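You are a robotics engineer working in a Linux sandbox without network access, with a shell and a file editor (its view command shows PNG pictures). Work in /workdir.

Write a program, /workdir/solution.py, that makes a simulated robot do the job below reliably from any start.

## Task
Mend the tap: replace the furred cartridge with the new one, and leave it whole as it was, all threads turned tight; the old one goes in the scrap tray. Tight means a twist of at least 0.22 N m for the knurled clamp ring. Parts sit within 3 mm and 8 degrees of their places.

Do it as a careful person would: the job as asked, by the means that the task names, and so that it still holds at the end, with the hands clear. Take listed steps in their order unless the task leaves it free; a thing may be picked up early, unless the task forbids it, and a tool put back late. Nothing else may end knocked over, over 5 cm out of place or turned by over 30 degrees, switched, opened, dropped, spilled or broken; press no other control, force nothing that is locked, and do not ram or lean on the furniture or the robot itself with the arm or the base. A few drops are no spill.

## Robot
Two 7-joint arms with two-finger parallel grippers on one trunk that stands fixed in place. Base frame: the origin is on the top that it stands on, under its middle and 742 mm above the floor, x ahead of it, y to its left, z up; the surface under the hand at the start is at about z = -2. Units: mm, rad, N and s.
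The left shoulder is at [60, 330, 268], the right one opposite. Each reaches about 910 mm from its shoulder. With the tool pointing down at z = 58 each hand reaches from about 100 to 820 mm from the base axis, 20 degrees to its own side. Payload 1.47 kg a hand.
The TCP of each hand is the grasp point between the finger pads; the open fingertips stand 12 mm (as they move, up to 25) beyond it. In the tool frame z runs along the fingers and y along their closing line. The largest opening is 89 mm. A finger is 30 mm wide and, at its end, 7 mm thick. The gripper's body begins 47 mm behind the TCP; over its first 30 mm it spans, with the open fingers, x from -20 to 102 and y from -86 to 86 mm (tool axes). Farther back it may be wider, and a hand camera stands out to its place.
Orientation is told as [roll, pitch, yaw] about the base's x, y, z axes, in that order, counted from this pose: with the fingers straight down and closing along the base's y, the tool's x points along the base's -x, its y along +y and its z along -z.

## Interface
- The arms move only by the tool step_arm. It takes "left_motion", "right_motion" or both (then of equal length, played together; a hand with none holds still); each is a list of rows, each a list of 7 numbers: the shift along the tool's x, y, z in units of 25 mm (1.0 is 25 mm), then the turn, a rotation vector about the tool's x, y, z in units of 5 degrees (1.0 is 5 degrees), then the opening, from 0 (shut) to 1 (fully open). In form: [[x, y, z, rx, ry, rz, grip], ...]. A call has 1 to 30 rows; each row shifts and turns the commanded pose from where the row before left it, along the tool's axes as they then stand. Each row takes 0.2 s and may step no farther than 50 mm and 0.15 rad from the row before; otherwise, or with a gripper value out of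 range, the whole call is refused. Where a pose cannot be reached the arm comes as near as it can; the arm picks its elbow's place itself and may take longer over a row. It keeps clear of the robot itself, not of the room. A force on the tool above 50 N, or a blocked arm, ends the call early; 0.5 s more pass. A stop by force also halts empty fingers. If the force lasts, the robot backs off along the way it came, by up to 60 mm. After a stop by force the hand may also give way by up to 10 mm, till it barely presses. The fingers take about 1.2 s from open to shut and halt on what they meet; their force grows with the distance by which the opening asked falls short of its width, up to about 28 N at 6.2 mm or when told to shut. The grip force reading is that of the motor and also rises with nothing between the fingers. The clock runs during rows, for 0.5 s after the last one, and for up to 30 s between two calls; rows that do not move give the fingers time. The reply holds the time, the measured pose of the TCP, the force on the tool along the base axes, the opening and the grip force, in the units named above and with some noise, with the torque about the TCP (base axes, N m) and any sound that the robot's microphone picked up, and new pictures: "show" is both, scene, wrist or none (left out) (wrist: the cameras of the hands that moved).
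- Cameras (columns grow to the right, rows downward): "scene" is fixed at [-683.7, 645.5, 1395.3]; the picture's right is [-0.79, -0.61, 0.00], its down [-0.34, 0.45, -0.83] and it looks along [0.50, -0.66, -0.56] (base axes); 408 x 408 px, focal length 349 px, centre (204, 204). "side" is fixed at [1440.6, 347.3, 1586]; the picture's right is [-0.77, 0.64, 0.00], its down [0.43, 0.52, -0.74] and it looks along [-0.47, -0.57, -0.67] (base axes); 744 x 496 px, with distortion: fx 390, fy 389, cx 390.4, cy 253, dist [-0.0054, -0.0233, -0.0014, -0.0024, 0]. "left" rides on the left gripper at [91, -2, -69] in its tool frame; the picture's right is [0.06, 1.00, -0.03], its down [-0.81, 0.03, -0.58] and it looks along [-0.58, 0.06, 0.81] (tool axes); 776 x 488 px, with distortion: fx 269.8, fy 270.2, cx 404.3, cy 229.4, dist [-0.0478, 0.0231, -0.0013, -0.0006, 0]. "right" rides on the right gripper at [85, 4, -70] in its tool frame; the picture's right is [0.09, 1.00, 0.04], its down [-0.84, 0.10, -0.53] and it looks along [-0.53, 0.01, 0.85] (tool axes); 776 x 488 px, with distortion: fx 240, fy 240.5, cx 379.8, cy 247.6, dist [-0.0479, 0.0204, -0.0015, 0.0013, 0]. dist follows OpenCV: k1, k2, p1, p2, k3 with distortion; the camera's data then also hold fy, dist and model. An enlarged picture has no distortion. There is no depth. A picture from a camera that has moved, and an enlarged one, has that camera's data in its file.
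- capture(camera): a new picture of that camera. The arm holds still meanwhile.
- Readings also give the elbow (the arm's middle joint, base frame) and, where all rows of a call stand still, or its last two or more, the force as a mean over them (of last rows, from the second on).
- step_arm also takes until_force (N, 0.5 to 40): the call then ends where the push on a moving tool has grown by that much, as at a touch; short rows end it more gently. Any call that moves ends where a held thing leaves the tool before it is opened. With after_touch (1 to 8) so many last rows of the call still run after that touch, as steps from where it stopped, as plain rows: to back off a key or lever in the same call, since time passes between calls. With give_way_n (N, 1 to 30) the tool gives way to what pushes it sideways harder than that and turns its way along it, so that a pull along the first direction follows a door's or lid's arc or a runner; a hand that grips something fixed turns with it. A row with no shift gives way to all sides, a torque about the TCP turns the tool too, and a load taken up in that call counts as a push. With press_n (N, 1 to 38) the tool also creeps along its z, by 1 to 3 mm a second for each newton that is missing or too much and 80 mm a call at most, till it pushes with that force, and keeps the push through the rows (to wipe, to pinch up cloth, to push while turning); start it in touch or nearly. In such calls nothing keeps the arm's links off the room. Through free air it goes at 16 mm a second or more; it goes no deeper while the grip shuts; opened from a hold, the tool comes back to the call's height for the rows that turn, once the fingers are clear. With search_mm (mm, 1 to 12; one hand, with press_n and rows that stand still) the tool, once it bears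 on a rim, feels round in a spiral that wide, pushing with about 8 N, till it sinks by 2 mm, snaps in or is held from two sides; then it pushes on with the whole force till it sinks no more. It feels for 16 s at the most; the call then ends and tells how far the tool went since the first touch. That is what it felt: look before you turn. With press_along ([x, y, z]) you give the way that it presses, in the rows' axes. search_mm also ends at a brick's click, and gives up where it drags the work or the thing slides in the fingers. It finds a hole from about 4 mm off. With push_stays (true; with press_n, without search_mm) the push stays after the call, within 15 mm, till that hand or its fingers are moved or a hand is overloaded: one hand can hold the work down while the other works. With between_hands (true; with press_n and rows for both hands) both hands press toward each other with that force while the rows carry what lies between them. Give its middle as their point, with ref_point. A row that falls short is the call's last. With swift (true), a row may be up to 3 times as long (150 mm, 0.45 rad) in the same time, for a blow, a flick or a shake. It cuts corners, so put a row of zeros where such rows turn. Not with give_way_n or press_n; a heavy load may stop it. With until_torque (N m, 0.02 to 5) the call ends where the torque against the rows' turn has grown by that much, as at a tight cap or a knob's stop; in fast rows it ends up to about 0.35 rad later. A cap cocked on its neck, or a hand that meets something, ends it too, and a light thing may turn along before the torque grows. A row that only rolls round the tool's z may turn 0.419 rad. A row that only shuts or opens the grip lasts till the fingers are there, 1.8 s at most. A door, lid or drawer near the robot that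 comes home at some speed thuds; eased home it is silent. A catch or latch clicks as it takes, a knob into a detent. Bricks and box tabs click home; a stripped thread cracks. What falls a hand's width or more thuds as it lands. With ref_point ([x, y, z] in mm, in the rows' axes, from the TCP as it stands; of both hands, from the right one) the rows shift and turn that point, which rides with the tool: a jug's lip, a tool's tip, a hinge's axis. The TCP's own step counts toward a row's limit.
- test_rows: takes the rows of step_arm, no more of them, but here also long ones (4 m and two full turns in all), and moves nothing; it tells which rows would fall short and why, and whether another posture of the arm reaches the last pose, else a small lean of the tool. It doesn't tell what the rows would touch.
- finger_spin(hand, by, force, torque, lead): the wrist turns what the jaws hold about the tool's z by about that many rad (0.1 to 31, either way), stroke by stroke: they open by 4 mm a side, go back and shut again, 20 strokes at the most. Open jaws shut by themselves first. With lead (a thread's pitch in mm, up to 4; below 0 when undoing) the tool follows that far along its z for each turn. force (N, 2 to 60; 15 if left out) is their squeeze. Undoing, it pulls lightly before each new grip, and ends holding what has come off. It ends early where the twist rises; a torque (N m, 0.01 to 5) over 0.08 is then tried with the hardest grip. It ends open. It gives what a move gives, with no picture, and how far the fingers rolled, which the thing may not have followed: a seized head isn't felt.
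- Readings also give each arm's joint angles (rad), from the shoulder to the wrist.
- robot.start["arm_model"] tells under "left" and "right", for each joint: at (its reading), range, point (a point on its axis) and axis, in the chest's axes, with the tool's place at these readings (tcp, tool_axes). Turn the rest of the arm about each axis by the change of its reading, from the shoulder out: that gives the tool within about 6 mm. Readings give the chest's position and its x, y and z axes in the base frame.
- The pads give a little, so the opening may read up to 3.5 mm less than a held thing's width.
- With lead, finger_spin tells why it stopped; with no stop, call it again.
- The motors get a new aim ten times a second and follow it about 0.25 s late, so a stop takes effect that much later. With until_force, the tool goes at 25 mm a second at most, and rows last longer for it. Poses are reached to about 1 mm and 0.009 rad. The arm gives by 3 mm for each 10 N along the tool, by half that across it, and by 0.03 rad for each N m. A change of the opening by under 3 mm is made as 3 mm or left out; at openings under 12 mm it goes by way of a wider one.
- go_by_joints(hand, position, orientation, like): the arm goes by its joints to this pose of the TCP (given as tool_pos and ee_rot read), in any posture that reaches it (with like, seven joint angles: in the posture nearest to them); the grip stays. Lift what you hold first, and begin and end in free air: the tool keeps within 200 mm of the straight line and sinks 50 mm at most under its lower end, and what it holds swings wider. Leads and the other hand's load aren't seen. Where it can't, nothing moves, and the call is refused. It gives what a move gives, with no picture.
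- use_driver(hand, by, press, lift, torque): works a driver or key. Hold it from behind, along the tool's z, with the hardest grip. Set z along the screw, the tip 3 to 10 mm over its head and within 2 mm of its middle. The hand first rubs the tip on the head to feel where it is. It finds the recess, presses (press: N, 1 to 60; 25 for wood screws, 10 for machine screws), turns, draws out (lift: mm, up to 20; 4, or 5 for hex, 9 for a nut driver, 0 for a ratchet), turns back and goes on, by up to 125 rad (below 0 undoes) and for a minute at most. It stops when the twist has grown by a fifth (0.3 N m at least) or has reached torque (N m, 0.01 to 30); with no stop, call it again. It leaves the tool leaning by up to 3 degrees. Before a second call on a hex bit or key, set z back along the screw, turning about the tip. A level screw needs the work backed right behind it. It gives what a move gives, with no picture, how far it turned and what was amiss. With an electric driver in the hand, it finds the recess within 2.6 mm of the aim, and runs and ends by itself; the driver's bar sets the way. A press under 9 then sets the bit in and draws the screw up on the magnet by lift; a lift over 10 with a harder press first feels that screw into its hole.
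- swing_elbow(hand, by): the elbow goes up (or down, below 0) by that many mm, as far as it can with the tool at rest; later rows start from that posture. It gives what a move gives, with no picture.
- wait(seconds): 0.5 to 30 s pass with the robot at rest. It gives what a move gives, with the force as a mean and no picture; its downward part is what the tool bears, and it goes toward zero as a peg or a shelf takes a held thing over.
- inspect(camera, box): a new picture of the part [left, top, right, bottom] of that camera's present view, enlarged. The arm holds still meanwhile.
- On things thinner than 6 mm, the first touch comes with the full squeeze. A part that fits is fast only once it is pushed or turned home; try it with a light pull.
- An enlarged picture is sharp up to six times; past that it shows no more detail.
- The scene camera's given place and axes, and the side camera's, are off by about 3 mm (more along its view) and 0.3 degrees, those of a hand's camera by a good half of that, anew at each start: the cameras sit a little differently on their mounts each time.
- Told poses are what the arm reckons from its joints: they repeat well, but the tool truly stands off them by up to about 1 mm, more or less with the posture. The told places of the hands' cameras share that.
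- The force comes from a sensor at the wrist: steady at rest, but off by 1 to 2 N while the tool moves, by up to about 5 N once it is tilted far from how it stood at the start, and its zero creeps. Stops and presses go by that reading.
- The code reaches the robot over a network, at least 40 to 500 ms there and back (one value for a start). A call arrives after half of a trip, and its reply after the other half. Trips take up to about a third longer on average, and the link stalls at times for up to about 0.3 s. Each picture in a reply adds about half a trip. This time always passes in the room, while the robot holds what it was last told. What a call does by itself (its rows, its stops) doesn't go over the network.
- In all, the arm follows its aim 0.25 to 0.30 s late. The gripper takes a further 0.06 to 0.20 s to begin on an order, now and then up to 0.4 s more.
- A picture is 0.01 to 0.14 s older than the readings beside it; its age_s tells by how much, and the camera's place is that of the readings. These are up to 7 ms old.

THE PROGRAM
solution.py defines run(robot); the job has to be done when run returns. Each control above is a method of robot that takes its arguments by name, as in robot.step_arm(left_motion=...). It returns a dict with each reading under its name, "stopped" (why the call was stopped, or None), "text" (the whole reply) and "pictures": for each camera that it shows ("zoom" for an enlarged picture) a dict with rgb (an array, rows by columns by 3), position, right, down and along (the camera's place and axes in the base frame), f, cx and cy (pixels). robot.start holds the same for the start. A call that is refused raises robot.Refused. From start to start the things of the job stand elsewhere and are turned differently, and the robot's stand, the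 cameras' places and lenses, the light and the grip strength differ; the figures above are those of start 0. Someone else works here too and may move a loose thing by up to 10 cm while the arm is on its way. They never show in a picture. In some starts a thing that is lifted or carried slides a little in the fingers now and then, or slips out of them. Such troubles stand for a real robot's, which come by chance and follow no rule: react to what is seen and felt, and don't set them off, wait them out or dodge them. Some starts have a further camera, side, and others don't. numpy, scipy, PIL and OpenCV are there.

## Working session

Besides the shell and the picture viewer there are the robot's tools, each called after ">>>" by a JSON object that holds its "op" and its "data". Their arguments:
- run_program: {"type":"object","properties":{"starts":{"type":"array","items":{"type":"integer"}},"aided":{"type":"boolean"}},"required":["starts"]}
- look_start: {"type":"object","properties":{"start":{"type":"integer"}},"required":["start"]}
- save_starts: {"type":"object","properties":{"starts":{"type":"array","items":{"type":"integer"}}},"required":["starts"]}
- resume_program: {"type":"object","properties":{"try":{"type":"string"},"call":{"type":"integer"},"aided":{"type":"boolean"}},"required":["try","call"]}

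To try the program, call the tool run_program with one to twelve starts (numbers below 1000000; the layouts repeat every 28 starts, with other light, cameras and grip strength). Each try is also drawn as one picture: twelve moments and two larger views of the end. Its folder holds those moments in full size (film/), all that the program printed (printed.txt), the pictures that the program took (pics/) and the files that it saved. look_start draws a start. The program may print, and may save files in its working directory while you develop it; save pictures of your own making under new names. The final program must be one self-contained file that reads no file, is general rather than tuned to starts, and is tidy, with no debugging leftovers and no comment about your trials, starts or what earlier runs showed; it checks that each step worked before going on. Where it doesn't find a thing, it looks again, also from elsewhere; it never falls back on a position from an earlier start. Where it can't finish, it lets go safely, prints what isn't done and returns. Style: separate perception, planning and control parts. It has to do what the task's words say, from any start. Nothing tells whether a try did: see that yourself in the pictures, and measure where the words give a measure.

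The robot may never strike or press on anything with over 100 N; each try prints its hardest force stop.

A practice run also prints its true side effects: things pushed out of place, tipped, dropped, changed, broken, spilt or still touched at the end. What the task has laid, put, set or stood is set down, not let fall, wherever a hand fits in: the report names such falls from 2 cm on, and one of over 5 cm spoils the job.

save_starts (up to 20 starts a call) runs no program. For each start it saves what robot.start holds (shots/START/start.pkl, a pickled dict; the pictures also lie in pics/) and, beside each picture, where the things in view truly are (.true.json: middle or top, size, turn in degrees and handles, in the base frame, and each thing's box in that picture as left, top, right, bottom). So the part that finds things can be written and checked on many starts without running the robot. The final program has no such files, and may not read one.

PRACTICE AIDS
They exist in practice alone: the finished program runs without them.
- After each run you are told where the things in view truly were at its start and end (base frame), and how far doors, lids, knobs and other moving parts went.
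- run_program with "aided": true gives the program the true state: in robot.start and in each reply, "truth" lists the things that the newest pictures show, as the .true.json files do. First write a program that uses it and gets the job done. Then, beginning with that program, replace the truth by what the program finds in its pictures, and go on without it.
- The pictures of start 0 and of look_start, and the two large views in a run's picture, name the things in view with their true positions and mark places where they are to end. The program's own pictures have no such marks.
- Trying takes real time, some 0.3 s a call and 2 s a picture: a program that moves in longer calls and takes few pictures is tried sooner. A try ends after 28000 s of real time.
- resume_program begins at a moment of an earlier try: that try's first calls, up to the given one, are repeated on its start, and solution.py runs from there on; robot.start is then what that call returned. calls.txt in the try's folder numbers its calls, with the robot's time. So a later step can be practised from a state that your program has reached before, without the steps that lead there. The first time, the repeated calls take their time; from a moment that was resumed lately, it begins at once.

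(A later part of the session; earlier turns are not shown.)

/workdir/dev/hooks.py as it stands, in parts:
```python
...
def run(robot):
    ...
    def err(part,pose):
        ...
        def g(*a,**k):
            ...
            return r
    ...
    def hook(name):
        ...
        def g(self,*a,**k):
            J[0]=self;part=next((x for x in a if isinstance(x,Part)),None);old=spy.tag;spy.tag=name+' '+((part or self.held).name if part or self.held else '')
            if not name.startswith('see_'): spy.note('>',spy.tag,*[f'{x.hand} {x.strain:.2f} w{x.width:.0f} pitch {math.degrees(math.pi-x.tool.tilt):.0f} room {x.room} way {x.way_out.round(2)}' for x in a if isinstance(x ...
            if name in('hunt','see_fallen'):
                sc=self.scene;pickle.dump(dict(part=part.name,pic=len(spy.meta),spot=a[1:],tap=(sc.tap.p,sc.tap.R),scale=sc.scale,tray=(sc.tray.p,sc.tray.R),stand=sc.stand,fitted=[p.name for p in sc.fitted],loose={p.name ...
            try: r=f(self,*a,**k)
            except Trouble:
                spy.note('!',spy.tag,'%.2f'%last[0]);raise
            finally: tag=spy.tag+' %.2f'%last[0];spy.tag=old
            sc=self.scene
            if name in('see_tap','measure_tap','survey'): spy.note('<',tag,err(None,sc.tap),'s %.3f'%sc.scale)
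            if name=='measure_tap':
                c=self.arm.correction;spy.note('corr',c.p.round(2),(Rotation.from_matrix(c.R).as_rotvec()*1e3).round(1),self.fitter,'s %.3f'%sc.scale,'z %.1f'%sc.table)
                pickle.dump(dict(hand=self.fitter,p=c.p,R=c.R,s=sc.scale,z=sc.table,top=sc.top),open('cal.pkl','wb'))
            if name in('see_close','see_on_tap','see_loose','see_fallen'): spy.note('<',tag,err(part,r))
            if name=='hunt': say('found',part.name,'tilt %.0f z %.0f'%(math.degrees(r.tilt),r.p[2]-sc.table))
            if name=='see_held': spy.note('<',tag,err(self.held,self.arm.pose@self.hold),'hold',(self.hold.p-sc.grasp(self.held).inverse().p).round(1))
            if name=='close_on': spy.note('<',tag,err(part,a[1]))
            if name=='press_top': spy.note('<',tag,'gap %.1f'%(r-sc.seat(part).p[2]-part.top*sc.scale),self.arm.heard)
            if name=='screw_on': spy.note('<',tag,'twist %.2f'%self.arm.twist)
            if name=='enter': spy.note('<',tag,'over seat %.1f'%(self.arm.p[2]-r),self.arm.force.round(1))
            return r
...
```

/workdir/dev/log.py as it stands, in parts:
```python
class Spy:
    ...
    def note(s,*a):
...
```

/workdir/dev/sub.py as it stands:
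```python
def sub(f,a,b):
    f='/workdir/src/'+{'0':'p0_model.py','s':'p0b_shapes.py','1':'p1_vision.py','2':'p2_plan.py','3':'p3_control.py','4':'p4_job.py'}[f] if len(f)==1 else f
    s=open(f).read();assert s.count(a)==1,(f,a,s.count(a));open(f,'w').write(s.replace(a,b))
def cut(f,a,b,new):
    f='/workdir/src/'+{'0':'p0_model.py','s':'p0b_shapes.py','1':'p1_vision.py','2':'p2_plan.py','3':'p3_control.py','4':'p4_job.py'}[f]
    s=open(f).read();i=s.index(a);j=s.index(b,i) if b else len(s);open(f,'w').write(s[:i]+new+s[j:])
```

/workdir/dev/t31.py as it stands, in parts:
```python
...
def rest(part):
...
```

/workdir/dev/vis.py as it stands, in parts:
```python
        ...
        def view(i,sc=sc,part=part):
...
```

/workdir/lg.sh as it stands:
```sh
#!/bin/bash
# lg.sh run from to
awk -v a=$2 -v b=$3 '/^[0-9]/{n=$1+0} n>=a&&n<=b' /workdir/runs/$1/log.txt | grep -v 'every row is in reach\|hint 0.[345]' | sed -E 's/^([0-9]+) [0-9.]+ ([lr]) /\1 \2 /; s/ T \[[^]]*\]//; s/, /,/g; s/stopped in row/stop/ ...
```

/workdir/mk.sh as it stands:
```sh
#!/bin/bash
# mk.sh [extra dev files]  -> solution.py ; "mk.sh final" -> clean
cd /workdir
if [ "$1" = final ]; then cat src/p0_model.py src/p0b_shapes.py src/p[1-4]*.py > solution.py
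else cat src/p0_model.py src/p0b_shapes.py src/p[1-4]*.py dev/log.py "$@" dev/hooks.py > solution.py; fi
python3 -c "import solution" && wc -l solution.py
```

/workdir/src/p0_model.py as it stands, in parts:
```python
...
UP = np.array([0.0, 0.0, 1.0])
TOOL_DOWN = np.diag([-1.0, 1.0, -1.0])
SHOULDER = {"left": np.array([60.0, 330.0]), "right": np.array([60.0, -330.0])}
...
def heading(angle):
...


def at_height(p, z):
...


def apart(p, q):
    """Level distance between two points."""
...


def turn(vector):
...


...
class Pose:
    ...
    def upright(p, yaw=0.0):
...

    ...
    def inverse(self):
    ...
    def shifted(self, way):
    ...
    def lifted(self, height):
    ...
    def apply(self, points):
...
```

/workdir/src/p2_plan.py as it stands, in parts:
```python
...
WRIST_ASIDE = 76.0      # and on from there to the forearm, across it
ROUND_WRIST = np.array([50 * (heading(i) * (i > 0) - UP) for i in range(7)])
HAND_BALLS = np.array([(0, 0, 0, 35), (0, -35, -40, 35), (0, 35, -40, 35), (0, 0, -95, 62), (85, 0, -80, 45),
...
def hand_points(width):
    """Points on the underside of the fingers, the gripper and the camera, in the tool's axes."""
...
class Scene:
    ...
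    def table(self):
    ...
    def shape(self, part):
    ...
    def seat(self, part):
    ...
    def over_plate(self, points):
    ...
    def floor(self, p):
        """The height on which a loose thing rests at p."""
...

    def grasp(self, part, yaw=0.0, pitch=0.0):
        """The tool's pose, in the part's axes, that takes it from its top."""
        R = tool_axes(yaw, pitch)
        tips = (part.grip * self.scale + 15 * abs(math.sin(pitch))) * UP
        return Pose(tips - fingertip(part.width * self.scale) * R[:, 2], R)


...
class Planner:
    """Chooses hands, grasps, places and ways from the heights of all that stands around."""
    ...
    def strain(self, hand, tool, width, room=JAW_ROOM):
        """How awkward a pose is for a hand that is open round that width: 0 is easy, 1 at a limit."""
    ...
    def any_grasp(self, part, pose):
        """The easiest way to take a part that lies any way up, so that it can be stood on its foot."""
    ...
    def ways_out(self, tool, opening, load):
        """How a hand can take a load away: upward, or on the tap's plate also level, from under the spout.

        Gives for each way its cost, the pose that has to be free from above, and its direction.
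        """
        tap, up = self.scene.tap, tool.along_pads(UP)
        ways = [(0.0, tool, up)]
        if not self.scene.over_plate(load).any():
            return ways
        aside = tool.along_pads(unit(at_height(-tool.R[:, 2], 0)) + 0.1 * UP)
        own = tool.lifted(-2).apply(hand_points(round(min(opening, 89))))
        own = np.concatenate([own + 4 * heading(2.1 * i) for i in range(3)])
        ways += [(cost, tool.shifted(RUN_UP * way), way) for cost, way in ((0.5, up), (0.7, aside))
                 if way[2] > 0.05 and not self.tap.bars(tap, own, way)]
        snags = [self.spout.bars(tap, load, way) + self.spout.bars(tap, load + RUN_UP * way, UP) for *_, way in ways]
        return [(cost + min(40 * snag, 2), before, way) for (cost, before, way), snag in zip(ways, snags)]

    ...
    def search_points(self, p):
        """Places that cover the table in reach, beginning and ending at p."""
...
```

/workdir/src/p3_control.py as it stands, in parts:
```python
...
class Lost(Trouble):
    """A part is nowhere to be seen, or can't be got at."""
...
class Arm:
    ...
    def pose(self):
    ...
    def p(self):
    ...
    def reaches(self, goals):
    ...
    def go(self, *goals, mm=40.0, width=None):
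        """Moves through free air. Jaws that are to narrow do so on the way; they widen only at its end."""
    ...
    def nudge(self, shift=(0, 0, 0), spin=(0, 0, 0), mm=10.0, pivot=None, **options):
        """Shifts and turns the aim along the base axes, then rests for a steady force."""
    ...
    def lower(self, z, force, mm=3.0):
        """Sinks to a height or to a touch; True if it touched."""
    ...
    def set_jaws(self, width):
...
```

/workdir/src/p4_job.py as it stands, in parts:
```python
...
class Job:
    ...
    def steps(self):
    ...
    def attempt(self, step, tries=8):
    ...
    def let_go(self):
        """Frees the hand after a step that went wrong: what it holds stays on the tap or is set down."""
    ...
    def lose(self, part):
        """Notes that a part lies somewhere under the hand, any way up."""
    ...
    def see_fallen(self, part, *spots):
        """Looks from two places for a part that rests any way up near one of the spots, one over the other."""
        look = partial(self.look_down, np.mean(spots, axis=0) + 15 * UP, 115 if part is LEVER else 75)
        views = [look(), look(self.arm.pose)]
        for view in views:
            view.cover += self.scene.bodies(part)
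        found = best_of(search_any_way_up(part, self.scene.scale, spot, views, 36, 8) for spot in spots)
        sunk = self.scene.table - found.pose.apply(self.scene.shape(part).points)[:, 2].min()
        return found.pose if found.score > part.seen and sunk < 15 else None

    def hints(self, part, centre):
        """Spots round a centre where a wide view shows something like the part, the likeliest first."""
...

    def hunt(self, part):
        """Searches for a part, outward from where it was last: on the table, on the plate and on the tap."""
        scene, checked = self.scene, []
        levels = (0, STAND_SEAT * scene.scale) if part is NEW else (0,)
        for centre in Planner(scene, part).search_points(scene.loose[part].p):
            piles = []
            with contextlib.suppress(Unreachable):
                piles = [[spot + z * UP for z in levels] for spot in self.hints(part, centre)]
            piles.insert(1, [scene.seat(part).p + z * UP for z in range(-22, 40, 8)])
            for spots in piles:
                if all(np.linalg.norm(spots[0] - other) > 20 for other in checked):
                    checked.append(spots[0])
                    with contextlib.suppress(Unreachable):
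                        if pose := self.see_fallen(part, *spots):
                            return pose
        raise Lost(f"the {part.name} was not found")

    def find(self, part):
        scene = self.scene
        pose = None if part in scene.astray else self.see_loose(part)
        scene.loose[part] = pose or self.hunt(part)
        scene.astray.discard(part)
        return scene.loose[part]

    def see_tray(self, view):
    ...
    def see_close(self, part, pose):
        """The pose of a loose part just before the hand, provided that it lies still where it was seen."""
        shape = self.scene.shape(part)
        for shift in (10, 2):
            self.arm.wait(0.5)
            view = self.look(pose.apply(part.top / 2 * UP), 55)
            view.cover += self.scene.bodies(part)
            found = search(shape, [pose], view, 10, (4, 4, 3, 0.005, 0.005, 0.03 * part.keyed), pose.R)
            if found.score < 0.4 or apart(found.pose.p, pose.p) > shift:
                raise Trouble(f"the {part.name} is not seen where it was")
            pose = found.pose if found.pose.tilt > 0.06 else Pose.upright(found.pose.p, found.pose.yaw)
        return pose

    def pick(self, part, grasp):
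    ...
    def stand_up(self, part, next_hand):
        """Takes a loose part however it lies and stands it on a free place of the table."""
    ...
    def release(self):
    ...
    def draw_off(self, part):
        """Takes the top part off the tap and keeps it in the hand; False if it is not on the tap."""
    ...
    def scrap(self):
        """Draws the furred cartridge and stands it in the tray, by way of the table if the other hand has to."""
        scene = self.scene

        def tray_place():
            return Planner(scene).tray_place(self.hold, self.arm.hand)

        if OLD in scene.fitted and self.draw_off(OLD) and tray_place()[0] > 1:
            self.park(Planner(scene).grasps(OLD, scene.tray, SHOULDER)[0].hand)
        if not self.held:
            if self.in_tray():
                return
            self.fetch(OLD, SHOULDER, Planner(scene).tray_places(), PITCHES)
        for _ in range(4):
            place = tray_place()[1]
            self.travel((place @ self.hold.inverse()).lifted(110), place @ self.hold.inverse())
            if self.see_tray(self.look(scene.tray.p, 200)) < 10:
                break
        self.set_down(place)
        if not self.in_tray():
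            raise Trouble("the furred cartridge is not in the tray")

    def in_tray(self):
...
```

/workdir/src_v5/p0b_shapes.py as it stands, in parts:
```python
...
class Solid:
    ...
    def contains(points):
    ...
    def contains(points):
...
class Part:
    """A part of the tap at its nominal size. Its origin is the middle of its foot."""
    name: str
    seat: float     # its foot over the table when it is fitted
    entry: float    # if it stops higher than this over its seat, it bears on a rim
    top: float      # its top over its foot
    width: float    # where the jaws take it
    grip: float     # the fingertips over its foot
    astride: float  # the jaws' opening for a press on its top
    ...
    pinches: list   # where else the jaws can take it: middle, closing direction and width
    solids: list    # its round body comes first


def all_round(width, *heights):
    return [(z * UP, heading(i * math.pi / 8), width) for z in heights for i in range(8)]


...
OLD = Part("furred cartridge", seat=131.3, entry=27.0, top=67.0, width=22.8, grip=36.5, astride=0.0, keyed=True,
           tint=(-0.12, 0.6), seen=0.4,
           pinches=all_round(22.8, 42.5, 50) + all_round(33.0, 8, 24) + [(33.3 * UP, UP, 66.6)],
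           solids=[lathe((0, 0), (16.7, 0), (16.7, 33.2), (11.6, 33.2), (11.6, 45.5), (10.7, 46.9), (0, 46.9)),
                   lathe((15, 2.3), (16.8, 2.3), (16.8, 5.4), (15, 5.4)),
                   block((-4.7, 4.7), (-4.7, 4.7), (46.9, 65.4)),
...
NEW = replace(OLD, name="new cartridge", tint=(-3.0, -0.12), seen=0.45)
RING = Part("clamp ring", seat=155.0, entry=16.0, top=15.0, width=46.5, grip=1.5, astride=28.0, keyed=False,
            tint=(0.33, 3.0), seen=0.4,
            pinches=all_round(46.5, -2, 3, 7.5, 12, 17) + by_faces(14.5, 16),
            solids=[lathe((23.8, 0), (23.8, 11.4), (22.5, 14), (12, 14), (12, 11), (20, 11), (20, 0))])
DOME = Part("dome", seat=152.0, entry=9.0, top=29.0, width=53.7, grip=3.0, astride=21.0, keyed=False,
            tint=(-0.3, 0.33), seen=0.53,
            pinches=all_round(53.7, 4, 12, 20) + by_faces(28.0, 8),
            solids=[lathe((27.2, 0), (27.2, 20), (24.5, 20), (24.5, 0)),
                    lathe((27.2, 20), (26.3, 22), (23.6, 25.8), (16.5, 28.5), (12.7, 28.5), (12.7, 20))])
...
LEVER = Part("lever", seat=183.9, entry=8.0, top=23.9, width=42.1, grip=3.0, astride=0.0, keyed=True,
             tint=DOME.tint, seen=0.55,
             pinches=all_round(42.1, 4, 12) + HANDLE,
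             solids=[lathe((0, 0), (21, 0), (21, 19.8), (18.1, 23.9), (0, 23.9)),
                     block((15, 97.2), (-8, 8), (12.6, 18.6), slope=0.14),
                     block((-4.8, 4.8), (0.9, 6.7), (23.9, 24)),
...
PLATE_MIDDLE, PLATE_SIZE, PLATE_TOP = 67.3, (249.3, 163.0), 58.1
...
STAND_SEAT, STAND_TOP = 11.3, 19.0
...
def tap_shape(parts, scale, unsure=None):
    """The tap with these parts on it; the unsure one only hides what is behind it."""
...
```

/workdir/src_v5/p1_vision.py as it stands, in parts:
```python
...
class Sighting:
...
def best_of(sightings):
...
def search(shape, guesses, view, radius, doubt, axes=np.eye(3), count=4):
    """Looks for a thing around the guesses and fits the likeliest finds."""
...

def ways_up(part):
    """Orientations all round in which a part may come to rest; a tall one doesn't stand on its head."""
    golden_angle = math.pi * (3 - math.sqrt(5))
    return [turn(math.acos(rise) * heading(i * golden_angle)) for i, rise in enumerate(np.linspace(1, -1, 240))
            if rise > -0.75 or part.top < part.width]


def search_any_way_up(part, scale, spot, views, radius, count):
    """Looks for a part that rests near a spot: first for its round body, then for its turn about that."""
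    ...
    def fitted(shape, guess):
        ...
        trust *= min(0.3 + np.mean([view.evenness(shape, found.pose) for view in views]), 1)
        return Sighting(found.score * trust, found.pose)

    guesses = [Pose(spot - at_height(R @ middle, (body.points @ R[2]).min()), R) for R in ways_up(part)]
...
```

```bash
cd /workdir && python3 - <<'E'
import sys;sys.path.insert(0,'dev')
from sub import *
sub('1','''def ways_up(part):
    """Orientations all round in which a part may come to rest; a tall one doesn't stand on its head."""
    golden_angle = math.pi * (3 - math.sqrt(5))
    return [turn(math.acos(rise) * heading(i * golden_angle)) for i, rise in enumerate(np.linspace(1, -1, 240))
            if rise > -0.75 or part.top < part.width]
''','''def ways_up(part):
    """Orientations all round in which a part may come to rest."""
    golden_angle = math.pi * (3 - math.sqrt(5))
    turns = (turn(math.acos(rise) * heading(i * golden_angle)) for i, rise in enumerate(np.linspace(1, -1, 240)))
    return filter(part.may_rest, turns)
''')
sub('1','''        return Sighting(found.score * trust, found.pose)
''','''        return Sighting(found.score * trust * part.may_rest(found.pose.R), found.pose)
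''')
sub('s','''    solids: list    # its round body comes first
''','''    solids: list    # its round body comes first

    def may_rest(self, R):
        """A tall part doesn't come to stand on its head."""
        return R[2, 2] > -0.7 or self.top < self.width
''')
sub('2','''    def grasp(self, part, yaw=0.0, pitch=0.0):''','''    def has_room(self, part, pose):
        """Whether a part in that pose is sunk neither in the table nor in the tap."""
        points = pose.apply(self.shape(part).points)
        inside = tap_shape(self.fitted, self.scale).contains(self.tap.inverse().apply(points))
        return points[:, 2].min() > self.table - 15 and inside.mean() < 0.06

    def grounded(self, part, pose, eye):
        """A part's pose, brought along the line of sight onto the floor if it is nearly there."""
        gap, sight = pose.apply(self.shape(part).points)[:, 2].min() - self.floor(pose.p), pose.p - eye
        return pose.shifted(-gap * sight / sight[2]) if abs(gap) < 5 else pose

    def grasp(self, part, yaw=0.0, pitch=0.0):''')
sub('2','''        own = tool.lifted(-2).apply(hand_points(round(min(opening, 89))))
        own = np.concatenate([own + 4 * heading(2.1 * i) for i in range(3)])
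''','''        own = np.concatenate([tool.lifted(-2).apply(hand_points(round(min(opening, 89))) * (1, share, 1))
                              + 4 * heading(2.1 * i) for i, share in enumerate((1, 1, 1, 0.6, 0.2))])
''')
sub('4','''        found = best_of(search_any_way_up(part, self.scene.scale, spot, views, 36, 8) for spot in spots)
        sunk = self.scene.table - found.pose.apply(self.scene.shape(part).points)[:, 2].min()
        return found.pose if found.score > part.seen and sunk < 15 else None
''','''        finds = (search_any_way_up(part, self.scene.scale, spot, views, 36, 8) for spot in spots)
        return best_of(found for found in finds if self.scene.has_room(part, found.pose))
''')
cut('4','    def hunt(self','    def find(self','''    def hunt(self, part):
        """Searches for a part, outward from where it was last: on the table, on the plate and on the tap.

        If it is nowhere seen plainly, a close likeness will do.
        """
        scene, checked, best = self.scene, [], best_of([])
        levels = (0, STAND_SEAT * scene.scale) if part is NEW else (0,)
        for centre in Planner(scene, part).search_points(scene.loose[part].p):
            piles = []
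            with contextlib.suppress(Unreachable):
                piles = [[spot + z * UP for z in levels] for spot in self.hints(part, centre)]
            piles.insert(1, [scene.seat(part).p + z * UP for z in range(-22, 40, 8)])
            for spots in piles:
                if all(np.linalg.norm(spots[0] - other) > 20 for other in checked):
                    checked.append(spots[0])
                    with contextlib.suppress(Unreachable):
                        best = best_of([best, self.see_fallen(part, *spots)])
                    if best.score > part.seen:
                        return best.pose
        if best.score < 0.85 * part.seen:
            raise Lost(f"the {part.name} was not found")
        return best.pose

''')
s=open('dev/hooks.py').read()
s=s.replace("spy.note('<',tag,err(part,r))\n            if name=='hunt'","spy.note('<',tag,err(part,r if name!='see_fallen' else r.pose if r.score>0.3 else None))\n            if name=='hunt'")
open('dev/hooks.py','w').write(s)
E
grep -h "< see_close" runs/044*/log.txt | awk '{print}' | cut -c1-110 | head -50; grep -h "< close_on" runs/04[12]*/log.txt | grep err | python3 -c "
import sys,re,collections,numpy as np
D=collections.defaultdict(list)
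for l in sys.stdin:
    m=re.search(r'close_on (.*?) [\d.]+ err \[(.*?)\]',l)
    D[m[1]].append([float(x) for x in m[2].split(',')])
for k,v in D.items(): v=np.array(v);print(k,len(v),np.percentile(v[:,2],[0,5,50,95,100]),np.percentile(np.hypot(v[:,0],v[:,1]),[50,95,100]))
"
```

```text
# < see_close dome 0.79 err [0.2, -0.4, -0.2] yaw 0.0 t 0.0/0
# < see_close clamp ring 0.57 err [-2.0, 0.6, 0.4] yaw 0.0 t 177.9/180
# < see_close furred cartridge 0.41 err [54.6, 101.1, 57.2] yaw 171.9 t 140.2/0
# < see_close furred cartridge 0.51 err [49.2, 101.0, 51.0] yaw 118.0 t 142.9/0
# < see_close dome 0.73 err [0.6, 0.1, 2.0] yaw 0.0 t 0.0/0
# < see_close clamp ring 0.82 err [0.2, -0.2, 2.3] yaw 0.0 t 0.0/0
# < see_close clamp ring 0.77 err [0.3, -0.6, 2.4] yaw 0.0 t 0.0/0
# < see_close clamp ring 0.69 err [-0.4, -0.5, 2.1] yaw 0.0 t 0.0/0
# < see_close clamp ring 0.80 err [0.4, -0.5, 2.0] yaw 0.0 t 0.0/0
# < see_close lever 0.87 err [1.5, -4.8, 2.4] yaw -0.6 t 19.0/19
# < see_close lever 0.88 err [1.4, -3.5, 2.3] yaw -0.7 t 19.0/19
# < see_close lever 0.44 err [-2.6, 0.4, 0.4] yaw -1.0 t 19.2/19
# < see_close lever 0.48 err [-1.2, 0.4, -0.5] yaw -0.5 t 19.3/19
# < see_close lever 0.84 err [-1.0, -0.4, 0.5] yaw -0.9 t 18.9/19
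# < see_close lever 0.73 err [-1.1, 0.1, 0.1] yaw -1.1 t 19.5/19
# < see_close lever 0.76 err [2.0, -3.3, 2.1] yaw -1.1 t 19.2/19
# < see_close lever 0.85 err [-0.6, -0.3, 0.4] yaw -1.0 t 18.9/19
# < see_close clamp ring 0.84 err [-0.8, 0.0, 0.7] yaw 0.0 t 0.0/0
# < see_close furred cartridge 0.53 at [248.5, -25.3, 164.1] yaw -122.1 t 150.2
# < see_close dome 0.81 err [-2.8, 1.5, -0.4] yaw 0.0 t 0.0/0
# < see_close clamp ring 0.85 err [0.5, -3.4, 0.3] yaw -0.0 t 0.0/0
# < see_close clamp ring 0.73 err [-2.3, -1.0, 0.6] yaw -0.0 t 0.0/0
# < see_close clamp ring 0.87 err [3.2, 1.1, 0.1] yaw -0.0 t 0.0/0
# < see_close clamp ring 0.77 err [-3.3, -0.8, -0.7] yaw -0.0 t 0.0/0
# < see_close furred cartridge 0.72 at [195.9, -39.5, 155.5] yaw 49.1 t 172.6
# < see_close furred cartridge 0.50 err [-27.8, 69.6, 46.3] yaw 77.6 t 172.6/0
# < see_close furred cartridge 0.50 err [-34.8, 52.6, 41.9] yaw -93.4 t 173.1/0
# < see_close furred cartridge 0.67 err [-31.9, 53.0, 38.9] yaw -62.1 t 171.2/0
# < see_close furred cartridge 0.50 err [-35.0, 66.1, 41.6] yaw 159.9 t 173.6/0
# < see_close furred cartridge 0.65 err [-34.9, 56.7, 39.7] yaw -125.6 t 174.0/0
# < see_close furred cartridge 0.69 err [-29.1, 64.0, 39.0] yaw 62.0 t 172.1/0
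# < see_close lever 0.78 err [1.5, 0.2, 2.1] yaw 2.0 t 18.4/18
# < see_close clamp ring 0.83 err [-0.0, -0.9, 3.2] yaw 0.0 t 0.0/0
# < see_close clamp ring 0.87 err [-0.6, -1.8, 2.6] yaw 0.0 t 0.0/0
# < see_close clamp ring 0.82 err [1.2, -1.6, 2.2] yaw 0.0 t 0.0/0
# < see_close furred cartridge 0.47 err [34.5, 100.6, 60.5] yaw 14.3 t 142.0/0
# < see_close lever 0.89 err [0.2, 0.3, 0.5] yaw 1.0 t 18.1/18
# < see_close dome 0.50 err [-0.7, 1.1, 0.2] yaw -0.0 t 0.0/0
# < see_close dome 0.80 err [-0.1, 0.4, 1.1] yaw -0.0 t 0.0/0
# < see_close dome 0.74 err [-0.2, 0.3, 0.9] yaw -0.0 t 0.0/0
# < see_close dome 0.77 err [0.2, 0.3, 1.2] yaw -0.0 t 0.0/0
# < see_close dome 0.82 err [-0.1, 0.4, 0.9] yaw -0.0 t 0.0/0
# < see_close dome 0.79 err [-0.1, 0.3, 0.8] yaw -0.0 t 0.0/0
# < see_close dome 0.73 err [-0.4, 0.3, 1.0] yaw -0.0 t 0.0/0
# < see_close clamp ring 0.89 err [-0.7, 0.7, 1.2] yaw -0.0 t 0.0/0
# < see_close clamp ring 0.89 err [-0.1, 0.1, 1.4] yaw -0.0 t 0.0/0
# < see_close furred cartridge 0.45 err [-55.0, -36.9, 67.8] yaw -73.5 t 141.9/90
# < see_close furred cartridge 0.48 err [-55.7, -39.6, 68.2] yaw -45.8 t 143.2/90
# < see_close furred cartridge 0.50 err [-52.9, -40.8, 70.2] yaw -8.3 t 148.4/90
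# < see_close lever 0.58 err [-41.6, 34.5, -3.8] yaw 84.6 t 175.2/175
lever 51 [-0.6  -0.5   0.5   1.45  3.1 ] [0.64031242 1.6140005  3.53553391]
dome 45 [-0.6  -0.18  0.8   1.2   1.6 ] [0.50990195 1.11214034 1.50332964]
clamp ring 48 [-0.5   -0.165  0.5    1.265  1.5  ] [0.76157731 1.37230348 1.5132746 ]
furred cartridge 32 [-3.9   -0.845  0.2    1.58   3.1  ] [0.97683543 1.62788206 1.92353841]
new cartridge 33 [-3.   -2.08  0.4   1.08  1.6 ] [1.11803399 1.75366777 2.45967478]
```

```bash
cd /workdir && python3 - <<'E'
import sys;sys.path.insert(0,'dev')
from sub import *
sub('4','''            pose = found.pose if found.pose.tilt > 0.06 else Pose.upright(found.pose.p, found.pose.yaw)
        return pose
''','''            pose = found.pose if found.pose.tilt > 0.06 else Pose.upright(found.pose.p, found.pose.yaw)
        return self.scene.grounded(part, pose, view.camera.p)
''')
sub('4','''        """Draws the furred cartridge and stands it in the tray, by way of the table if the other hand has to."""
''','''        """Draws the furred cartridge and stands it in the tray, by way of the table if the other hand has to.

        If it has fallen into the tray, it is left as it lies only where no hand gets at it freely.
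        """
''')
sub('4','''            if self.in_tray():
                return
''','''            if self.in_tray() and Planner(scene, OLD).any_grasp(OLD, scene.loose[OLD]).strain > 3:
                return
''')
E
cat > dev/x6.py <<'E'

def dev_run(robot):
    """Development only: lets the furred cartridge fall into the tray."""
    rng=np.random.default_rng(int(robot.start['pictures']['left']['f']*1000))
    job=Job(robot);sd=Job.set_down;done=[]
    leave=rng.random()<0.3
    def fall(self,place):
        if self.held is OLD and not done and apart(place.p,self.scene.tray.p)<60:
            done.append(1);arm=self.arm
            arm.nudge(-35*UP);arm.set_jaws(60);print('LET FALL; leave it',leave)
            raise (Lost if leave else Dropped)('the part left the fingers')
        return sd(self,place)
    Job.set_down=fall
    try:
        for name,step in job.steps()[:6]: job.attempt(step)
    except Trouble as t: print('FAILED',t);job.let_go()
    job.arm.rest()
E
./mk.sh dev/x6.py
```

```text
2089 solution.py
```

>>> {"op": "run_program", "data": {"starts": [372,373,374,375,376,377,378,379], "aided": true}}

```text
start 372: the program ran to its end; ended at 507 s after 269 calls; force stops 0; side effects: none; picture: runs/045_start372/film.png
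truly, at the start (base frame, mm): mixer tap middle [318.0, -164.0, 85.0], turned -154.0 degrees; new cartridge middle [256.0, 167.0, 44.0], turned 5.0 degrees; tap dome middle [383.0, -131.0, 176.0], turned -154.0 degrees; tap lever middle [345.0, -150.0, 213.0], turned -154.0 degrees; scrap tray top [228.0, 362.0, -1.0], turned -77.0 degrees
truly, at the end (base frame, mm): mixer tap middle [318.0, -164.0, 85.0], turned -154.0 degrees; new cartridge middle [256.0, 167.0, 44.0], turned 5.0 degrees; knurled clamp ring middle [425.0, 226.0, 3.0], turned 93.0 degrees; tap dome middle [404.0, 78.0, 10.0], turned -135.0 degrees; tap lever middle [165.0, -15.0, 13.0], turned -135.0 degrees; furred cartridge middle [224.0, 364.0, 35.0], turned -76.0 degrees; scrap tray top [228.0, 362.0, -1.0], turned -77.0 degrees
[218] LET FALL; leave it False
[218] the part left the fingers
[230] found furred cartridge tilt 0 z 4
[269] real 589 cpu 81

start 373: the program ran to its end; ended at 1075 s after 470 calls; force stops 1, the hardest at 50 N; side effects: none; picture: runs/045_start373/film.png
truly, at the start (base frame, mm): mixer tap middle [393.0, -197.0, 83.0], turned -87.0 degrees; new cartridge middle [224.0, 92.0, 43.0], turned -7.0 degrees; tap dome middle [389.0, -126.0, 172.0], turned -87.0 degrees; tap lever middle [391.0, -168.0, 208.0], turned -87.0 degrees; scrap tray top [231.0, 290.0, -1.0], turned -84.0 degrees
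truly, at the end (base frame, mm): mixer tap middle [393.0, -196.0, 83.0], turned -87.0 degrees; new cartridge middle [224.0, 92.0, 43.0], turned -7.0 degrees; knurled clamp ring middle [193.0, -48.0, 3.0], turned 102.0 degrees; tap dome middle [338.0, 107.0, 10.0], turned -81.0 degrees; tap lever middle [326.0, 303.0, 8.0], turned 104.0 degrees; furred cartridge middle [233.0, 290.0, 35.0], turned 0.0 degrees; scrap tray top [229.0, 290.0, -1.0], turned -84.0 degrees
[75] the part left the fingers
[87] found lever tilt 174 z 25
[106] the part left the fingers
[118] found dome tilt 0 z -0
[204] the part left the fingers
[216] found furred cartridge tilt 91 z 16
[239] the part left the fingers
[251] found furred cartridge tilt 91 z 18
[283] found furred cartridge tilt 92 z 16
[302] something is in the way under the furred cartridge
[331] the part left the fingers
[343] found furred cartridge tilt 1 z 0
[363] LET FALL; leave it False
[363] the part left the fingers
[375] found furred cartridge tilt 70 z 19
[397] the part left the fingers
[409] found furred cartridge tilt 71 z 16
[470] real 1345 cpu 309

start 374: the program ran to its end; ended at 786 s after 367 calls; force stops 0; side effects: none; picture: runs/045_start374/film.png
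truly, at the start (base frame, mm): mixer tap middle [162.0, -156.0, 82.0], turned -2.0 degrees; new cartridge middle [230.0, 128.0, 45.0], turned 148.0 degrees; tap dome middle [95.0, -154.0, 166.0], turned -2.0 degrees; tap lever middle [134.0, -155.0, 201.0], turned -2.0 degrees; scrap tray top [267.0, 274.0, 4.0], turned -90.0 degrees; tap leaflet middle [665.0, -193.0, 132.0], turned -90.0 degrees; cartridge stand middle [229.0, 127.0, 9.0], turned -82.0 degrees
truly, at the end (base frame, mm): mixer tap middle [162.0, -157.0, 82.0], turned -2.0 degrees; new cartridge middle [230.0, 128.0, 45.0], turned 148.0 degrees; knurled clamp ring middle [363.0, 15.0, 7.0], turned 136.0 degrees; tap dome middle [404.0, -131.0, 14.0], turned -45.0 degrees; tap lever middle [347.0, -335.0, 17.0], turned 45.0 degrees; furred cartridge middle [274.0, 264.0, 37.0], turned -63.0 degrees; scrap tray top [268.0, 275.0, 4.0], turned -90.0 degrees
[219] LET FALL; leave it False
[219] the part left the fingers
[266] found furred cartridge tilt 69 z 16
[301] found furred cartridge tilt 91 z 13
[367] real 963 cpu 182

start 375: the program ran to its end; ended at 621 s after 301 calls; force stops 0; side effects: none; picture: runs/045_start375/film.png
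truly, at the start (base frame, mm): mixer tap middle [314.0, -325.0, 81.0], turned -120.0 degrees; new cartridge middle [219.0, 10.0, 41.0], turned -135.0 degrees; tap dome middle [351.0, -263.0, 171.0], turned -120.0 degrees; tap lever middle [330.0, -299.0, 207.0], turned -120.0 degrees; scrap tray top [215.0, 204.0, -3.0], turned -86.0 degrees; cartridge stand middle [219.0, 9.0, 3.0], turned -91.0 degrees; tap leaflet middle [575.0, -315.0, 126.0], turned -99.0 degrees
truly, at the end (base frame, mm): mixer tap middle [314.0, -325.0, 81.0], turned -120.0 degrees; new cartridge middle [219.0, 10.0, 41.0], turned -135.0 degrees; knurled clamp ring middle [236.0, -657.0, 1.0], turned -64.0 degrees; tap dome middle [487.0, 38.0, 8.0], turned -91.0 degrees; tap lever middle [398.0, -85.0, 11.0], turned -68.0 degrees; furred cartridge middle [218.0, 191.0, 33.0], turned -83.0 degrees; scrap tray top [215.0, 204.0, -3.0], turned -86.0 degrees
[247] LET FALL; leave it False
[247] the part left the fingers
[259] found furred cartridge tilt 0 z 7
[301] real 782 cpu 91

start 376: the program ran to its end; ended at 661 s after 303 calls; force stops 0; side effects: none; picture: runs/045_start376/film.png
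truly, at the start (base frame, mm): mixer tap middle [384.0, -198.0, 75.0], turned -59.0 degrees; tap dome middle [350.0, -143.0, 156.0], turned -59.0 degrees; tap lever middle [370.0, -175.0, 189.0], turned -59.0 degrees; scrap tray top [35.0, 149.0, -1.0], turned -60.0 degrees; tap leaflet middle [614.0, 26.0, 128.0], turned -52.0 degrees
truly, at the end (base frame, mm): mixer tap middle [384.0, -198.0, 75.0], turned -59.0 degrees; new cartridge middle [127.0, 13.0, 39.0], turned 63.0 degrees; knurled clamp ring middle [342.0, 268.0, 2.0], turned 168.0 degrees; tap dome middle [257.0, 163.0, 9.0], turned -90.0 degrees; tap lever middle [338.0, 37.0, 12.0], turned 0.0 degrees; furred cartridge middle [-1.0, 177.0, 16.0], turned -58.0 degrees; scrap tray top [34.0, 149.0, -1.0], turned -60.0 degrees
[249] LET FALL; leave it False
[249] the part left the fingers
[295] found furred cartridge tilt 90 z 18
[303] real 818 cpu 108

start 377: the program ran to its end; ended at 591 s after 254 calls; force stops 0; side effects: none; picture: runs/045_start377/film.png
truly, at the start (base frame, mm): mixer tap middle [303.0, -212.0, 79.0], turned -130.0 degrees; new cartridge middle [218.0, 42.0, 39.0], turned -160.0 degrees; tap dome middle [349.0, -157.0, 168.0], turned -130.0 degrees; tap lever middle [322.0, -189.0, 205.0], turned -130.0 degrees; scrap tray top [215.0, 221.0, -4.0], turned -80.0 degrees; cartridge stand middle [218.0, 40.0, 2.0], turned -82.0 degrees; scrap tray middle [215.0, 221.0, 9.0], turned -80.0 degrees
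truly, at the end (base frame, mm): mixer tap middle [303.0, -212.0, 79.0], turned -130.0 degrees; new cartridge middle [218.0, 42.0, 39.0], turned -160.0 degrees; knurled clamp ring middle [362.0, 352.0, -1.0], turned 158.0 degrees; tap dome middle [404.0, 163.0, 7.0], turned -89.0 degrees; tap lever middle [442.0, 52.0, 9.0], turned 22.0 degrees; furred cartridge middle [256.0, 183.0, 26.0], turned -91.0 degrees; scrap tray top [217.0, 220.0, -4.0], turned -79.0 degrees
[215] LET FALL; leave it False
[215] the part left the fingers
[246] found furred cartridge tilt 67 z 18
[254] real 780 cpu 137

start 378: the program ran to its end; ended at 587 s after 299 calls; force stops 0; side effects: none; picture: runs/045_start378/film.png
truly, at the start (base frame, mm): mixer tap middle [277.0, 462.0, 79.0], turned 62.0 degrees; new cartridge middle [219.0, 10.0, 41.0], turned 69.0 degrees; tap dome middle [244.0, 402.0, 163.0], turned 62.0 degrees; tap lever middle [263.0, 437.0, 198.0], turned 62.0 degrees; scrap tray top [197.0, -183.0, -1.0], turned 91.0 degrees; cartridge stand middle [218.0, 11.0, 5.0], turned 59.0 degrees
truly, at the end (base frame, mm): mixer tap middle [277.0, 461.0, 79.0], turned 62.0 degrees; new cartridge middle [219.0, 10.0, 41.0], turned 69.0 degrees; knurled clamp ring middle [363.0, 78.0, 3.0], turned -87.0 degrees; tap dome middle [236.0, 162.0, 10.0], turned 23.0 degrees; tap lever middle [378.0, 220.0, 13.0], turned 23.0 degrees; furred cartridge middle [208.0, -168.0, 33.0], turned -59.0 degrees; scrap tray top [197.0, -183.0, -1.0], turned 91.0 degrees
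[248] LET FALL; leave it False
[248] the part left the fingers
[260] found furred cartridge tilt 0 z 6
[299] real 724 cpu 91

start 379: the program ran to its end; ended at 671 s after 328 calls; force stops 0; side effects: none; picture: runs/045_start379/film.png
truly, at the start (base frame, mm): mixer tap middle [270.0, -177.0, 88.0], turned -82.0 degrees; new cartridge middle [192.0, 167.0, 46.0], turned 42.0 degrees; tap dome middle [260.0, -103.0, 181.0], turned -82.0 degrees; tap lever middle [266.0, -146.0, 220.0], turned -82.0 degrees; scrap tray top [199.0, 339.0, -1.0], turned -108.0 degrees; tap leaflet middle [590.0, -108.0, 128.0], turned -89.0 degrees; cartridge stand middle [192.0, 169.0, 6.0], turned -78.0 degrees
truly, at the end (base frame, mm): mixer tap middle [270.0, -177.0, 88.0], turned -82.0 degrees; new cartridge middle [192.0, 167.0, 46.0], turned 42.0 degrees; knurled clamp ring middle [488.0, 247.0, 4.0], turned -164.0 degrees; tap dome middle [361.0, 226.0, 11.0], turned -67.0 degrees; tap lever middle [382.0, 97.0, 14.0], turned 23.0 degrees; furred cartridge middle [177.0, 388.0, 30.0], turned 30.0 degrees; scrap tray top [198.0, 342.0, -1.0], turned -108.0 degrees
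[227] the part left the fingers
[251] found furred cartridge tilt 76 z 16
[265] the jaws did not get the furred cartridge
[321] LET FALL; leave it True
[321] FAILED the part left the fingers
[328] real 817 cpu 122
```

```bash
cd /workdir && python3 - <<'E'
import sys;sys.path.insert(0,'dev')
from sub import *
sub('4','''        """Draws the furred cartridge and stands it in the tray, by way of the table if the other hand has to.

        If it has fallen into the tray, it is left as it lies only where no hand gets at it freely.
        """
''','''        """Draws the furred cartridge and stands it in the tray, by way of the table if the other hand has to."""
''')
sub('4','''            if self.in_tray() and Planner(scene, OLD).any_grasp(OLD, scene.loose[OLD]).strain > 3:
                return
''','''            if self.in_tray():
                return
''')
E
grep -n "stopped" runs/045_start373/log.txt | grep -v "until_force" | cut -c1-330; ./lg.sh 045_start373 283 332 210
```

```text
96:75 148.9 l 27 [406.5, 130.4, 124.5] [0.2, 0.0, -162.6] F [0.1, 0.5, 0.1] T [-0.07, 0.0, 0.01] w 26.5 1.8 el 564 j-0.0,-0.1,0.5  heard: thud | stopped in row 23 (left hand): the held thing left the tool; the commanded pose is now the measured one
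282:204 456.6 l 28 [366.4, 97.0, 172.9] [0.1, 0.3, 141.7] F [0.3, 0.9, 0.4] T [-0.14, 0.05, 0.0] w 0.0 20.1 el 561 j-0.0,-0.3,0.7  heard: thud | stopped in row 16 (left hand): the held thing left the tool; the commanded pose is now the measured one
334:239 544.5 l 30 [478.6, 178.9, 237.1] [-0.1, -0.2, 94.5] F [0.4, 1.0, 0.3] T [-0.15, 0.06, -0.01] w 0.0 14.0 el 564 j-0.1,-0.1,0.5  heard: thud | stopped in row 20 (left hand): the held thing left the tool; the commanded pose is now the measured one
480:331 760.2 l 6 [419.5, 32.8, 82.5] [0.2, -17.3, 28.4] F [0.3, 0.7, -0.5] T [-0.13, 0.07, -0.01] w 14.5 25.9 el 545 j0.4,0.2,0.4  stopped in row 5 (left hand): the held thing left the tool; the commanded pose is now the measured one
587:397 919.5 l 27 [337.5, 139.9, 66.5] [0.1, -0.2, -157.5] F [0.2, 0.4, 0.4] T [-0.07, 0.04, 0.01] w 0.0 10.1 el 561 j-0.3,-0.2,0.9  stopped in row 16 (left hand): the held thing left the tool; the commanded pose is now the measured one
283 PIC 42 left see_fallen furred cartridge rt 866
# < see_fallen furred cartridge 0.54 err [-1.6,2.9,-2.5] yaw -53.2 t 91.6/90
# PRINT found furred cartridge tilt 92 z 16
# > pick furred cartridge left 1.47 w35 pitch 68 room 22.0 way [ 0.06 -0.12  0.99]
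285 l 26 [349.6,26.1,88.5] [8.7,-23.8,21.2] F [0.3,0.7,0.3] w 56.8 0.1 el 539 j-0.1,0.3,1.2  
286 l 4 [349.3,26.2,81.4] [8.6,-23.7,21.1] F [0.1,0.8,0.9] w 56.8 0.1 el 535 j-0.1,0.3,1.1 {'until_force': 5.0} 
287 r wait [328.8,-660.0,430.2] [0.4,-0.3,129.3] F [0.1,0.3,-0.4] w 88.8 0.1 el 565 j-0.4,-0.1,-0.4 {'seconds': 0.5} 
288 PIC 43 left see_close furred cartridge rt 881
289 r wait [328.8,-660.0,430.2] [0.4,-0.3,129.3] F [0.0,0.3,-0.4] w 88.8 0.1 el 565 j-0.4,-0.1,-0.4 {'seconds': 0.5} 
290 PIC 44 left see_close furred cartridge rt 883
# < see_close furred cartridge 0.73 err [-2.1,1.4,0.1] yaw -52.0 t 90.4/90
# > close_on furred cartridge left 1.47 w35 pitch 68 room 22.0 way [ 0.06 -0.12  0.99]
291 l 3 [349.4,25.9,81.7] [7.6,-22.5,22.3] F [0.2,1.1,0.9] w 56.8 0.0 el 538 j-0.1,0.3,1.2  
292 l 13 [346.9,32.9,29.9] [7.6,-22.4,22.3] F [0.1,0.3,0.7] w 56.8 0.0 el 516 j-0.0,0.5,1.0 {'until_force': 7} 
293 l 3 [346.9,32.9,30.0] [7.6,-22.5,22.3] F [0.1,0.5,1.0] w 35.2 27.5 el 516 j-0.0,0.5,1.0  
294 l 3 [346.9,32.9,30.0] [7.6,-22.5,22.3] F [0.2,0.3,0.9] w 35.2 27.2 el 516 j-0.0,0.5,1.0  
# < close_on furred cartridge 0.73 err [-2.1,1.4,0.1] yaw -52.0 t 90.4/90
295 l 6 [347.6,29.5,50.1] [7.5,-22.5,22.3] F [0.1,0.6,0.0] w 35.2 27.4 el 525 j-0.1,0.4,1.1  
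# > park furred cartridge
297 l 30 [389.5,43.5,72.7] [0.1,22.4,157.7] F [0.3,0.5,0.0] w 35.2 27.5 el 556 j-0.0,0.1,0.7  
298 l 10 [389.6,43.1,96.8] [-0.3,63.2,157.3] F [0.3,0.8,0.0] w 35.2 27.5 el 561 j0.1,0.0,0.7  
299 l 11 [390.1,43.1,55.2] [-0.3,63.1,157.3] F [0.5,0.3,-0.1] w 35.2 28.2 el 544 j0.1,0.2,0.7 {'until_force': 5.0} 
# > set_down furred cartridge
300 PIC 45 left see_held furred cartridge rt 908
# < see_held furred cartridge 0.64 err [-0.6,-2.1,1.0] yaw -92.2 t 4.4/4 hold [ -7.6  -0.2 -41.6]
301 l 1 [388.5,42.6,41.2] [-0.3,63.2,157.2] F [0.3,0.5,0.0] w 35.2 27.6 el 535 j0.2,0.3,0.7  
302 l 19 [387.2,42.7,31.6] [0.0,62.4,157.2] F [0.2,0.5,0.1] w 35.2 27.9 el 529 j0.1,0.3,0.7 {'until_force': 3.5} stop 5 (left hand): the force on the tool passed its limit at 50 N (the readings are from after t
# ! set_down furred cartridge 0.64
# ! park furred cartridge 0.64
# ! fetch furred cartridge 0.64
# ! scrap  0.64
# PRINT Trying again: something is in the way under the furred cartridge
# > let_go furred cartridge
# > park furred cartridge
304 l 30 [410.3,30.9,210.5] [-0.2,10.4,-157.7] F [0.1,1.0,-0.6] w 35.2 27.8 el 563 j-0.2,-0.1,1.0  
305 l 16 [410.4,30.5,106.3] [-1.1,62.9,-158.7] F [0.4,0.7,-0.2] w 35.2 28.1 el 524 j0.4,0.4,0.8  
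306 l 13 [410.8,31.7,56.1] [-1.1,62.8,-158.7] F [0.3,0.6,-0.2] w 35.2 27.4 el 496 j0.5,0.6,0.7 {'until_force': 5.0} 
# > set_down furred cartridge
307 PIC 46 left see_held furred cartridge rt 928
# < see_held furred cartridge 0.66 err [1.9,-1.3,0.5] yaw -92.6 t 4.7/5 hold [ -7.7  -0.3 -41.2]
308 l 2 [409.9,29.7,40.2] [-0.1,63.0,-157.8] F [0.2,0.5,-0.3] w 35.2 27.8 el 486 j0.5,0.6,0.7  
309 l 18 [409.8,30.3,19.7] [-0.2,63.0,-157.8] F [0.1,0.7,0.8] w 35.2 27.9 el 473 j0.5,0.7,0.7 {'until_force': 3.5} stop 11 (left hand): ; the commanded pose now lies on the row's line,as far along as the tool g
310 l 3 [409.8,30.3,19.7] [-0.2,63.0,-157.9] F [0.5,0.5,0.2] w 57.2 0.1 el 473 j0.5,0.7,0.7  
311 l 3 [409.0,29.2,69.7] [-0.2,63.0,-157.8] F [0.2,0.4,0.3] w 57.2 0.1 el 504 j0.5,0.5,0.7  
312 l 3 [409.0,29.4,69.6] [-0.2,63.0,-157.6] F [0.0,0.5,0.7] w 79.2 0.1 el 504 j0.5,0.5,0.7  
313 l 3 [409.1,29.8,119.3] [-0.2,63.0,-157.6] F [0.3,0.3,0.3] w 79.2 0.0 el 531 j0.4,0.3,0.8  
# > scrap 
# > in_tray 
315 l 27 [425.6,35.3,305.2] [-0.1,-0.1,141.3] F [0.4,0.8,0.4] w 79.2 0.1 el 562 j0.2,-0.0,0.4  
316 l 3 [425.6,35.3,305.1] [-0.1,-0.1,141.3] F [0.3,0.7,0.5] w 88.8 0.1 el 562 j0.2,-0.0,0.4  
317 PIC 47 left see_loose furred cartridge rt 947
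# < see_loose furred cartridge 0.61 err [-0.1,1.5,-2.0] yaw 0.2 t 0.1/0
# > fetch furred cartridge
319 l 5 [423.5,37.0,305.0] [-0.1,-0.1,141.3] F [0.4,0.5,0.5] w 88.8 0.0 el 563 j0.2,-0.0,0.4  
320 PIC 48 left see_loose furred cartridge rt 952
# < see_loose furred cartridge 0.62 err [0.0,1.8,-1.9] yaw 0.3 t 0.1/0
# > pick furred cartridge left 0.34 w24 pitch 17 room 22.0 way [0. 0. 1.]
322 l 24 [417.2,32.1,115.4] [-0.5,-17.0,28.5] F [0.2,0.4,0.5] w 46.0 0.0 el 554 j0.3,0.1,0.4  
323 r wait [328.8,-660.1,430.2] [0.4,-0.3,129.3] F [-0.1,0.2,-0.5] w 88.8 0.1 el 565 j-0.4,-0.1,-0.4 {'seconds': 0.5} 
324 PIC 49 left see_close furred cartridge rt 961
325 r wait [328.8,-660.1,430.2] [0.4,-0.3,129.3] F [-0.3,0.0,-0.4] w 88.8 0.0 el 565 j-0.4,-0.1,-0.4 {'seconds': 0.5} 
326 PIC 50 left see_close furred cartridge rt 963
# < see_close furred cartridge 0.74 err [2.0,1.4,0.0] yaw 0.0 t 0.0/0
# > close_on furred cartridge left 0.34 w24 pitch 17 room 22.0 way [0. 0. 1.]
327 l 3 [419.3,32.6,115.5] [0.2,-17.3,28.4] F [0.5,1.0,0.5] w 46.0 0.0 el 553 j0.3,0.1,0.4  
328 l 13 [418.9,32.7,63.2] [0.1,-17.3,28.4] F [0.6,0.6,0.4] w 46.0 0.0 el 540 j0.4,0.3,0.4 {'until_force': 7} 
329 l 3 [418.9,32.7,63.3] [0.2,-17.3,28.4] F [0.5,0.8,0.7] w 24.5 27.7 el 540 j0.4,0.3,0.4  
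330 l 3 [418.9,32.7,63.3] [0.2,-17.3,28.4] F [0.6,0.7,0.6] w 24.5 28.2 el 540 j0.4,0.3,0.4  
# < close_on furred cartridge 0.74 err [2.0,1.4,0.0] yaw 0.0 t 0.0/0
331 l 6 [419.5,32.8,82.5] [0.2,-17.3,28.4] F [0.3,0.7,-0.5] w 14.5 25.9 el 545 j0.4,0.2,0.4  stop 5 (left hand): the held thing left the tool
# ! pick furred cartridge 0.74
# ! fetch furred cartridge 0.74
# ! scrap  0.74
# PRINT Trying again: the part left the fingers
# > let_go furred cartridge
332 l 3 [419.5,32.7,82.6] [0.1,-17.4,28.4] F [0.2,0.8,0.5] w 36.5 0.0 el 545 j0.4,0.2,0.4  
```

```bash
cd /workdir && python3 - <<'E'
import sys;sys.path.insert(0,'dev')
from sub import *
sub('2','ROUND_WRIST = np.array([50 * (heading(i) * (i > 0) - UP) for i in range(7)])','ROUND_WRIST = np.array([50 * (math.sqrt(i / 32) * heading(i * GOLDEN_ANGLE) - UP) for i in range(33)])')
sub('1','''    golden_angle = math.pi * (3 - math.sqrt(5))
''','')
sub('1','golden_angle','GOLDEN_ANGLE')
sub('0','''TOOL_DOWN =''','''GOLDEN_ANGLE = math.pi * (3 - math.sqrt(5))     # steps by it spread points evenly
TOOL_DOWN =''')
E
cat > dev/x5.py <<'E'

def dev_run(robot):
    """Development only: lets each part fall on the plate, then has it stood on the table."""
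    rng=np.random.default_rng(int(robot.start['pictures']['left']['f']*1000))
    job=Job(robot)
    for name,step in job.steps()[:2]: job.attempt(step)
    for part in (LEVER,DOME,RING,OLD):
        sc=job.scene;s=sc.scale
        try:
            def fall():
                if part in sc.fitted and job.draw_off(part):
                    arm=job.arm
                    for _ in range(50):
                        x,y=rng.uniform(-10,140),rng.uniform(25,55)*rng.choice((1,-1))
                        if part is LEVER: x-=25
                        q=sc.tap.apply((x*s,y*s,0));g=Pose(at_height(q,arm.p[2]),arm.pose.R)
                        if math.hypot(x,y)>45 and Planner(sc).strain(arm.hand,g.lifted(20),part.width,0)<1 and arm.reaches([g]): break
                    arm.go(g,mm=15.)
                    arm.lower(sc.table+(PLATE_TOP+45+part.grip)*s+22,2.5);arm.nudge(4*UP)
                    job.lose(part);job.release();print('LET FALL',part.name,round(x),round(y))
            job.attempt(fall)
            def back():
                for _ in range(4):
                    pose=job.find(part)
                    if not sc.over_plate(pose.apply(part.top/2*UP)): return
                    print('  at',(sc.tap.inverse().apply(pose.apply(part.top/2*UP))/s).round())
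                    job.stand_up(part,job.fitter)
            job.attempt(back)
        except Trouble as t:
            print('FAILED',part.name,t);job.let_go()
    job.arm.rest()
E
./mk.sh dev/x5.py
```

```text
2100 solution.py
```

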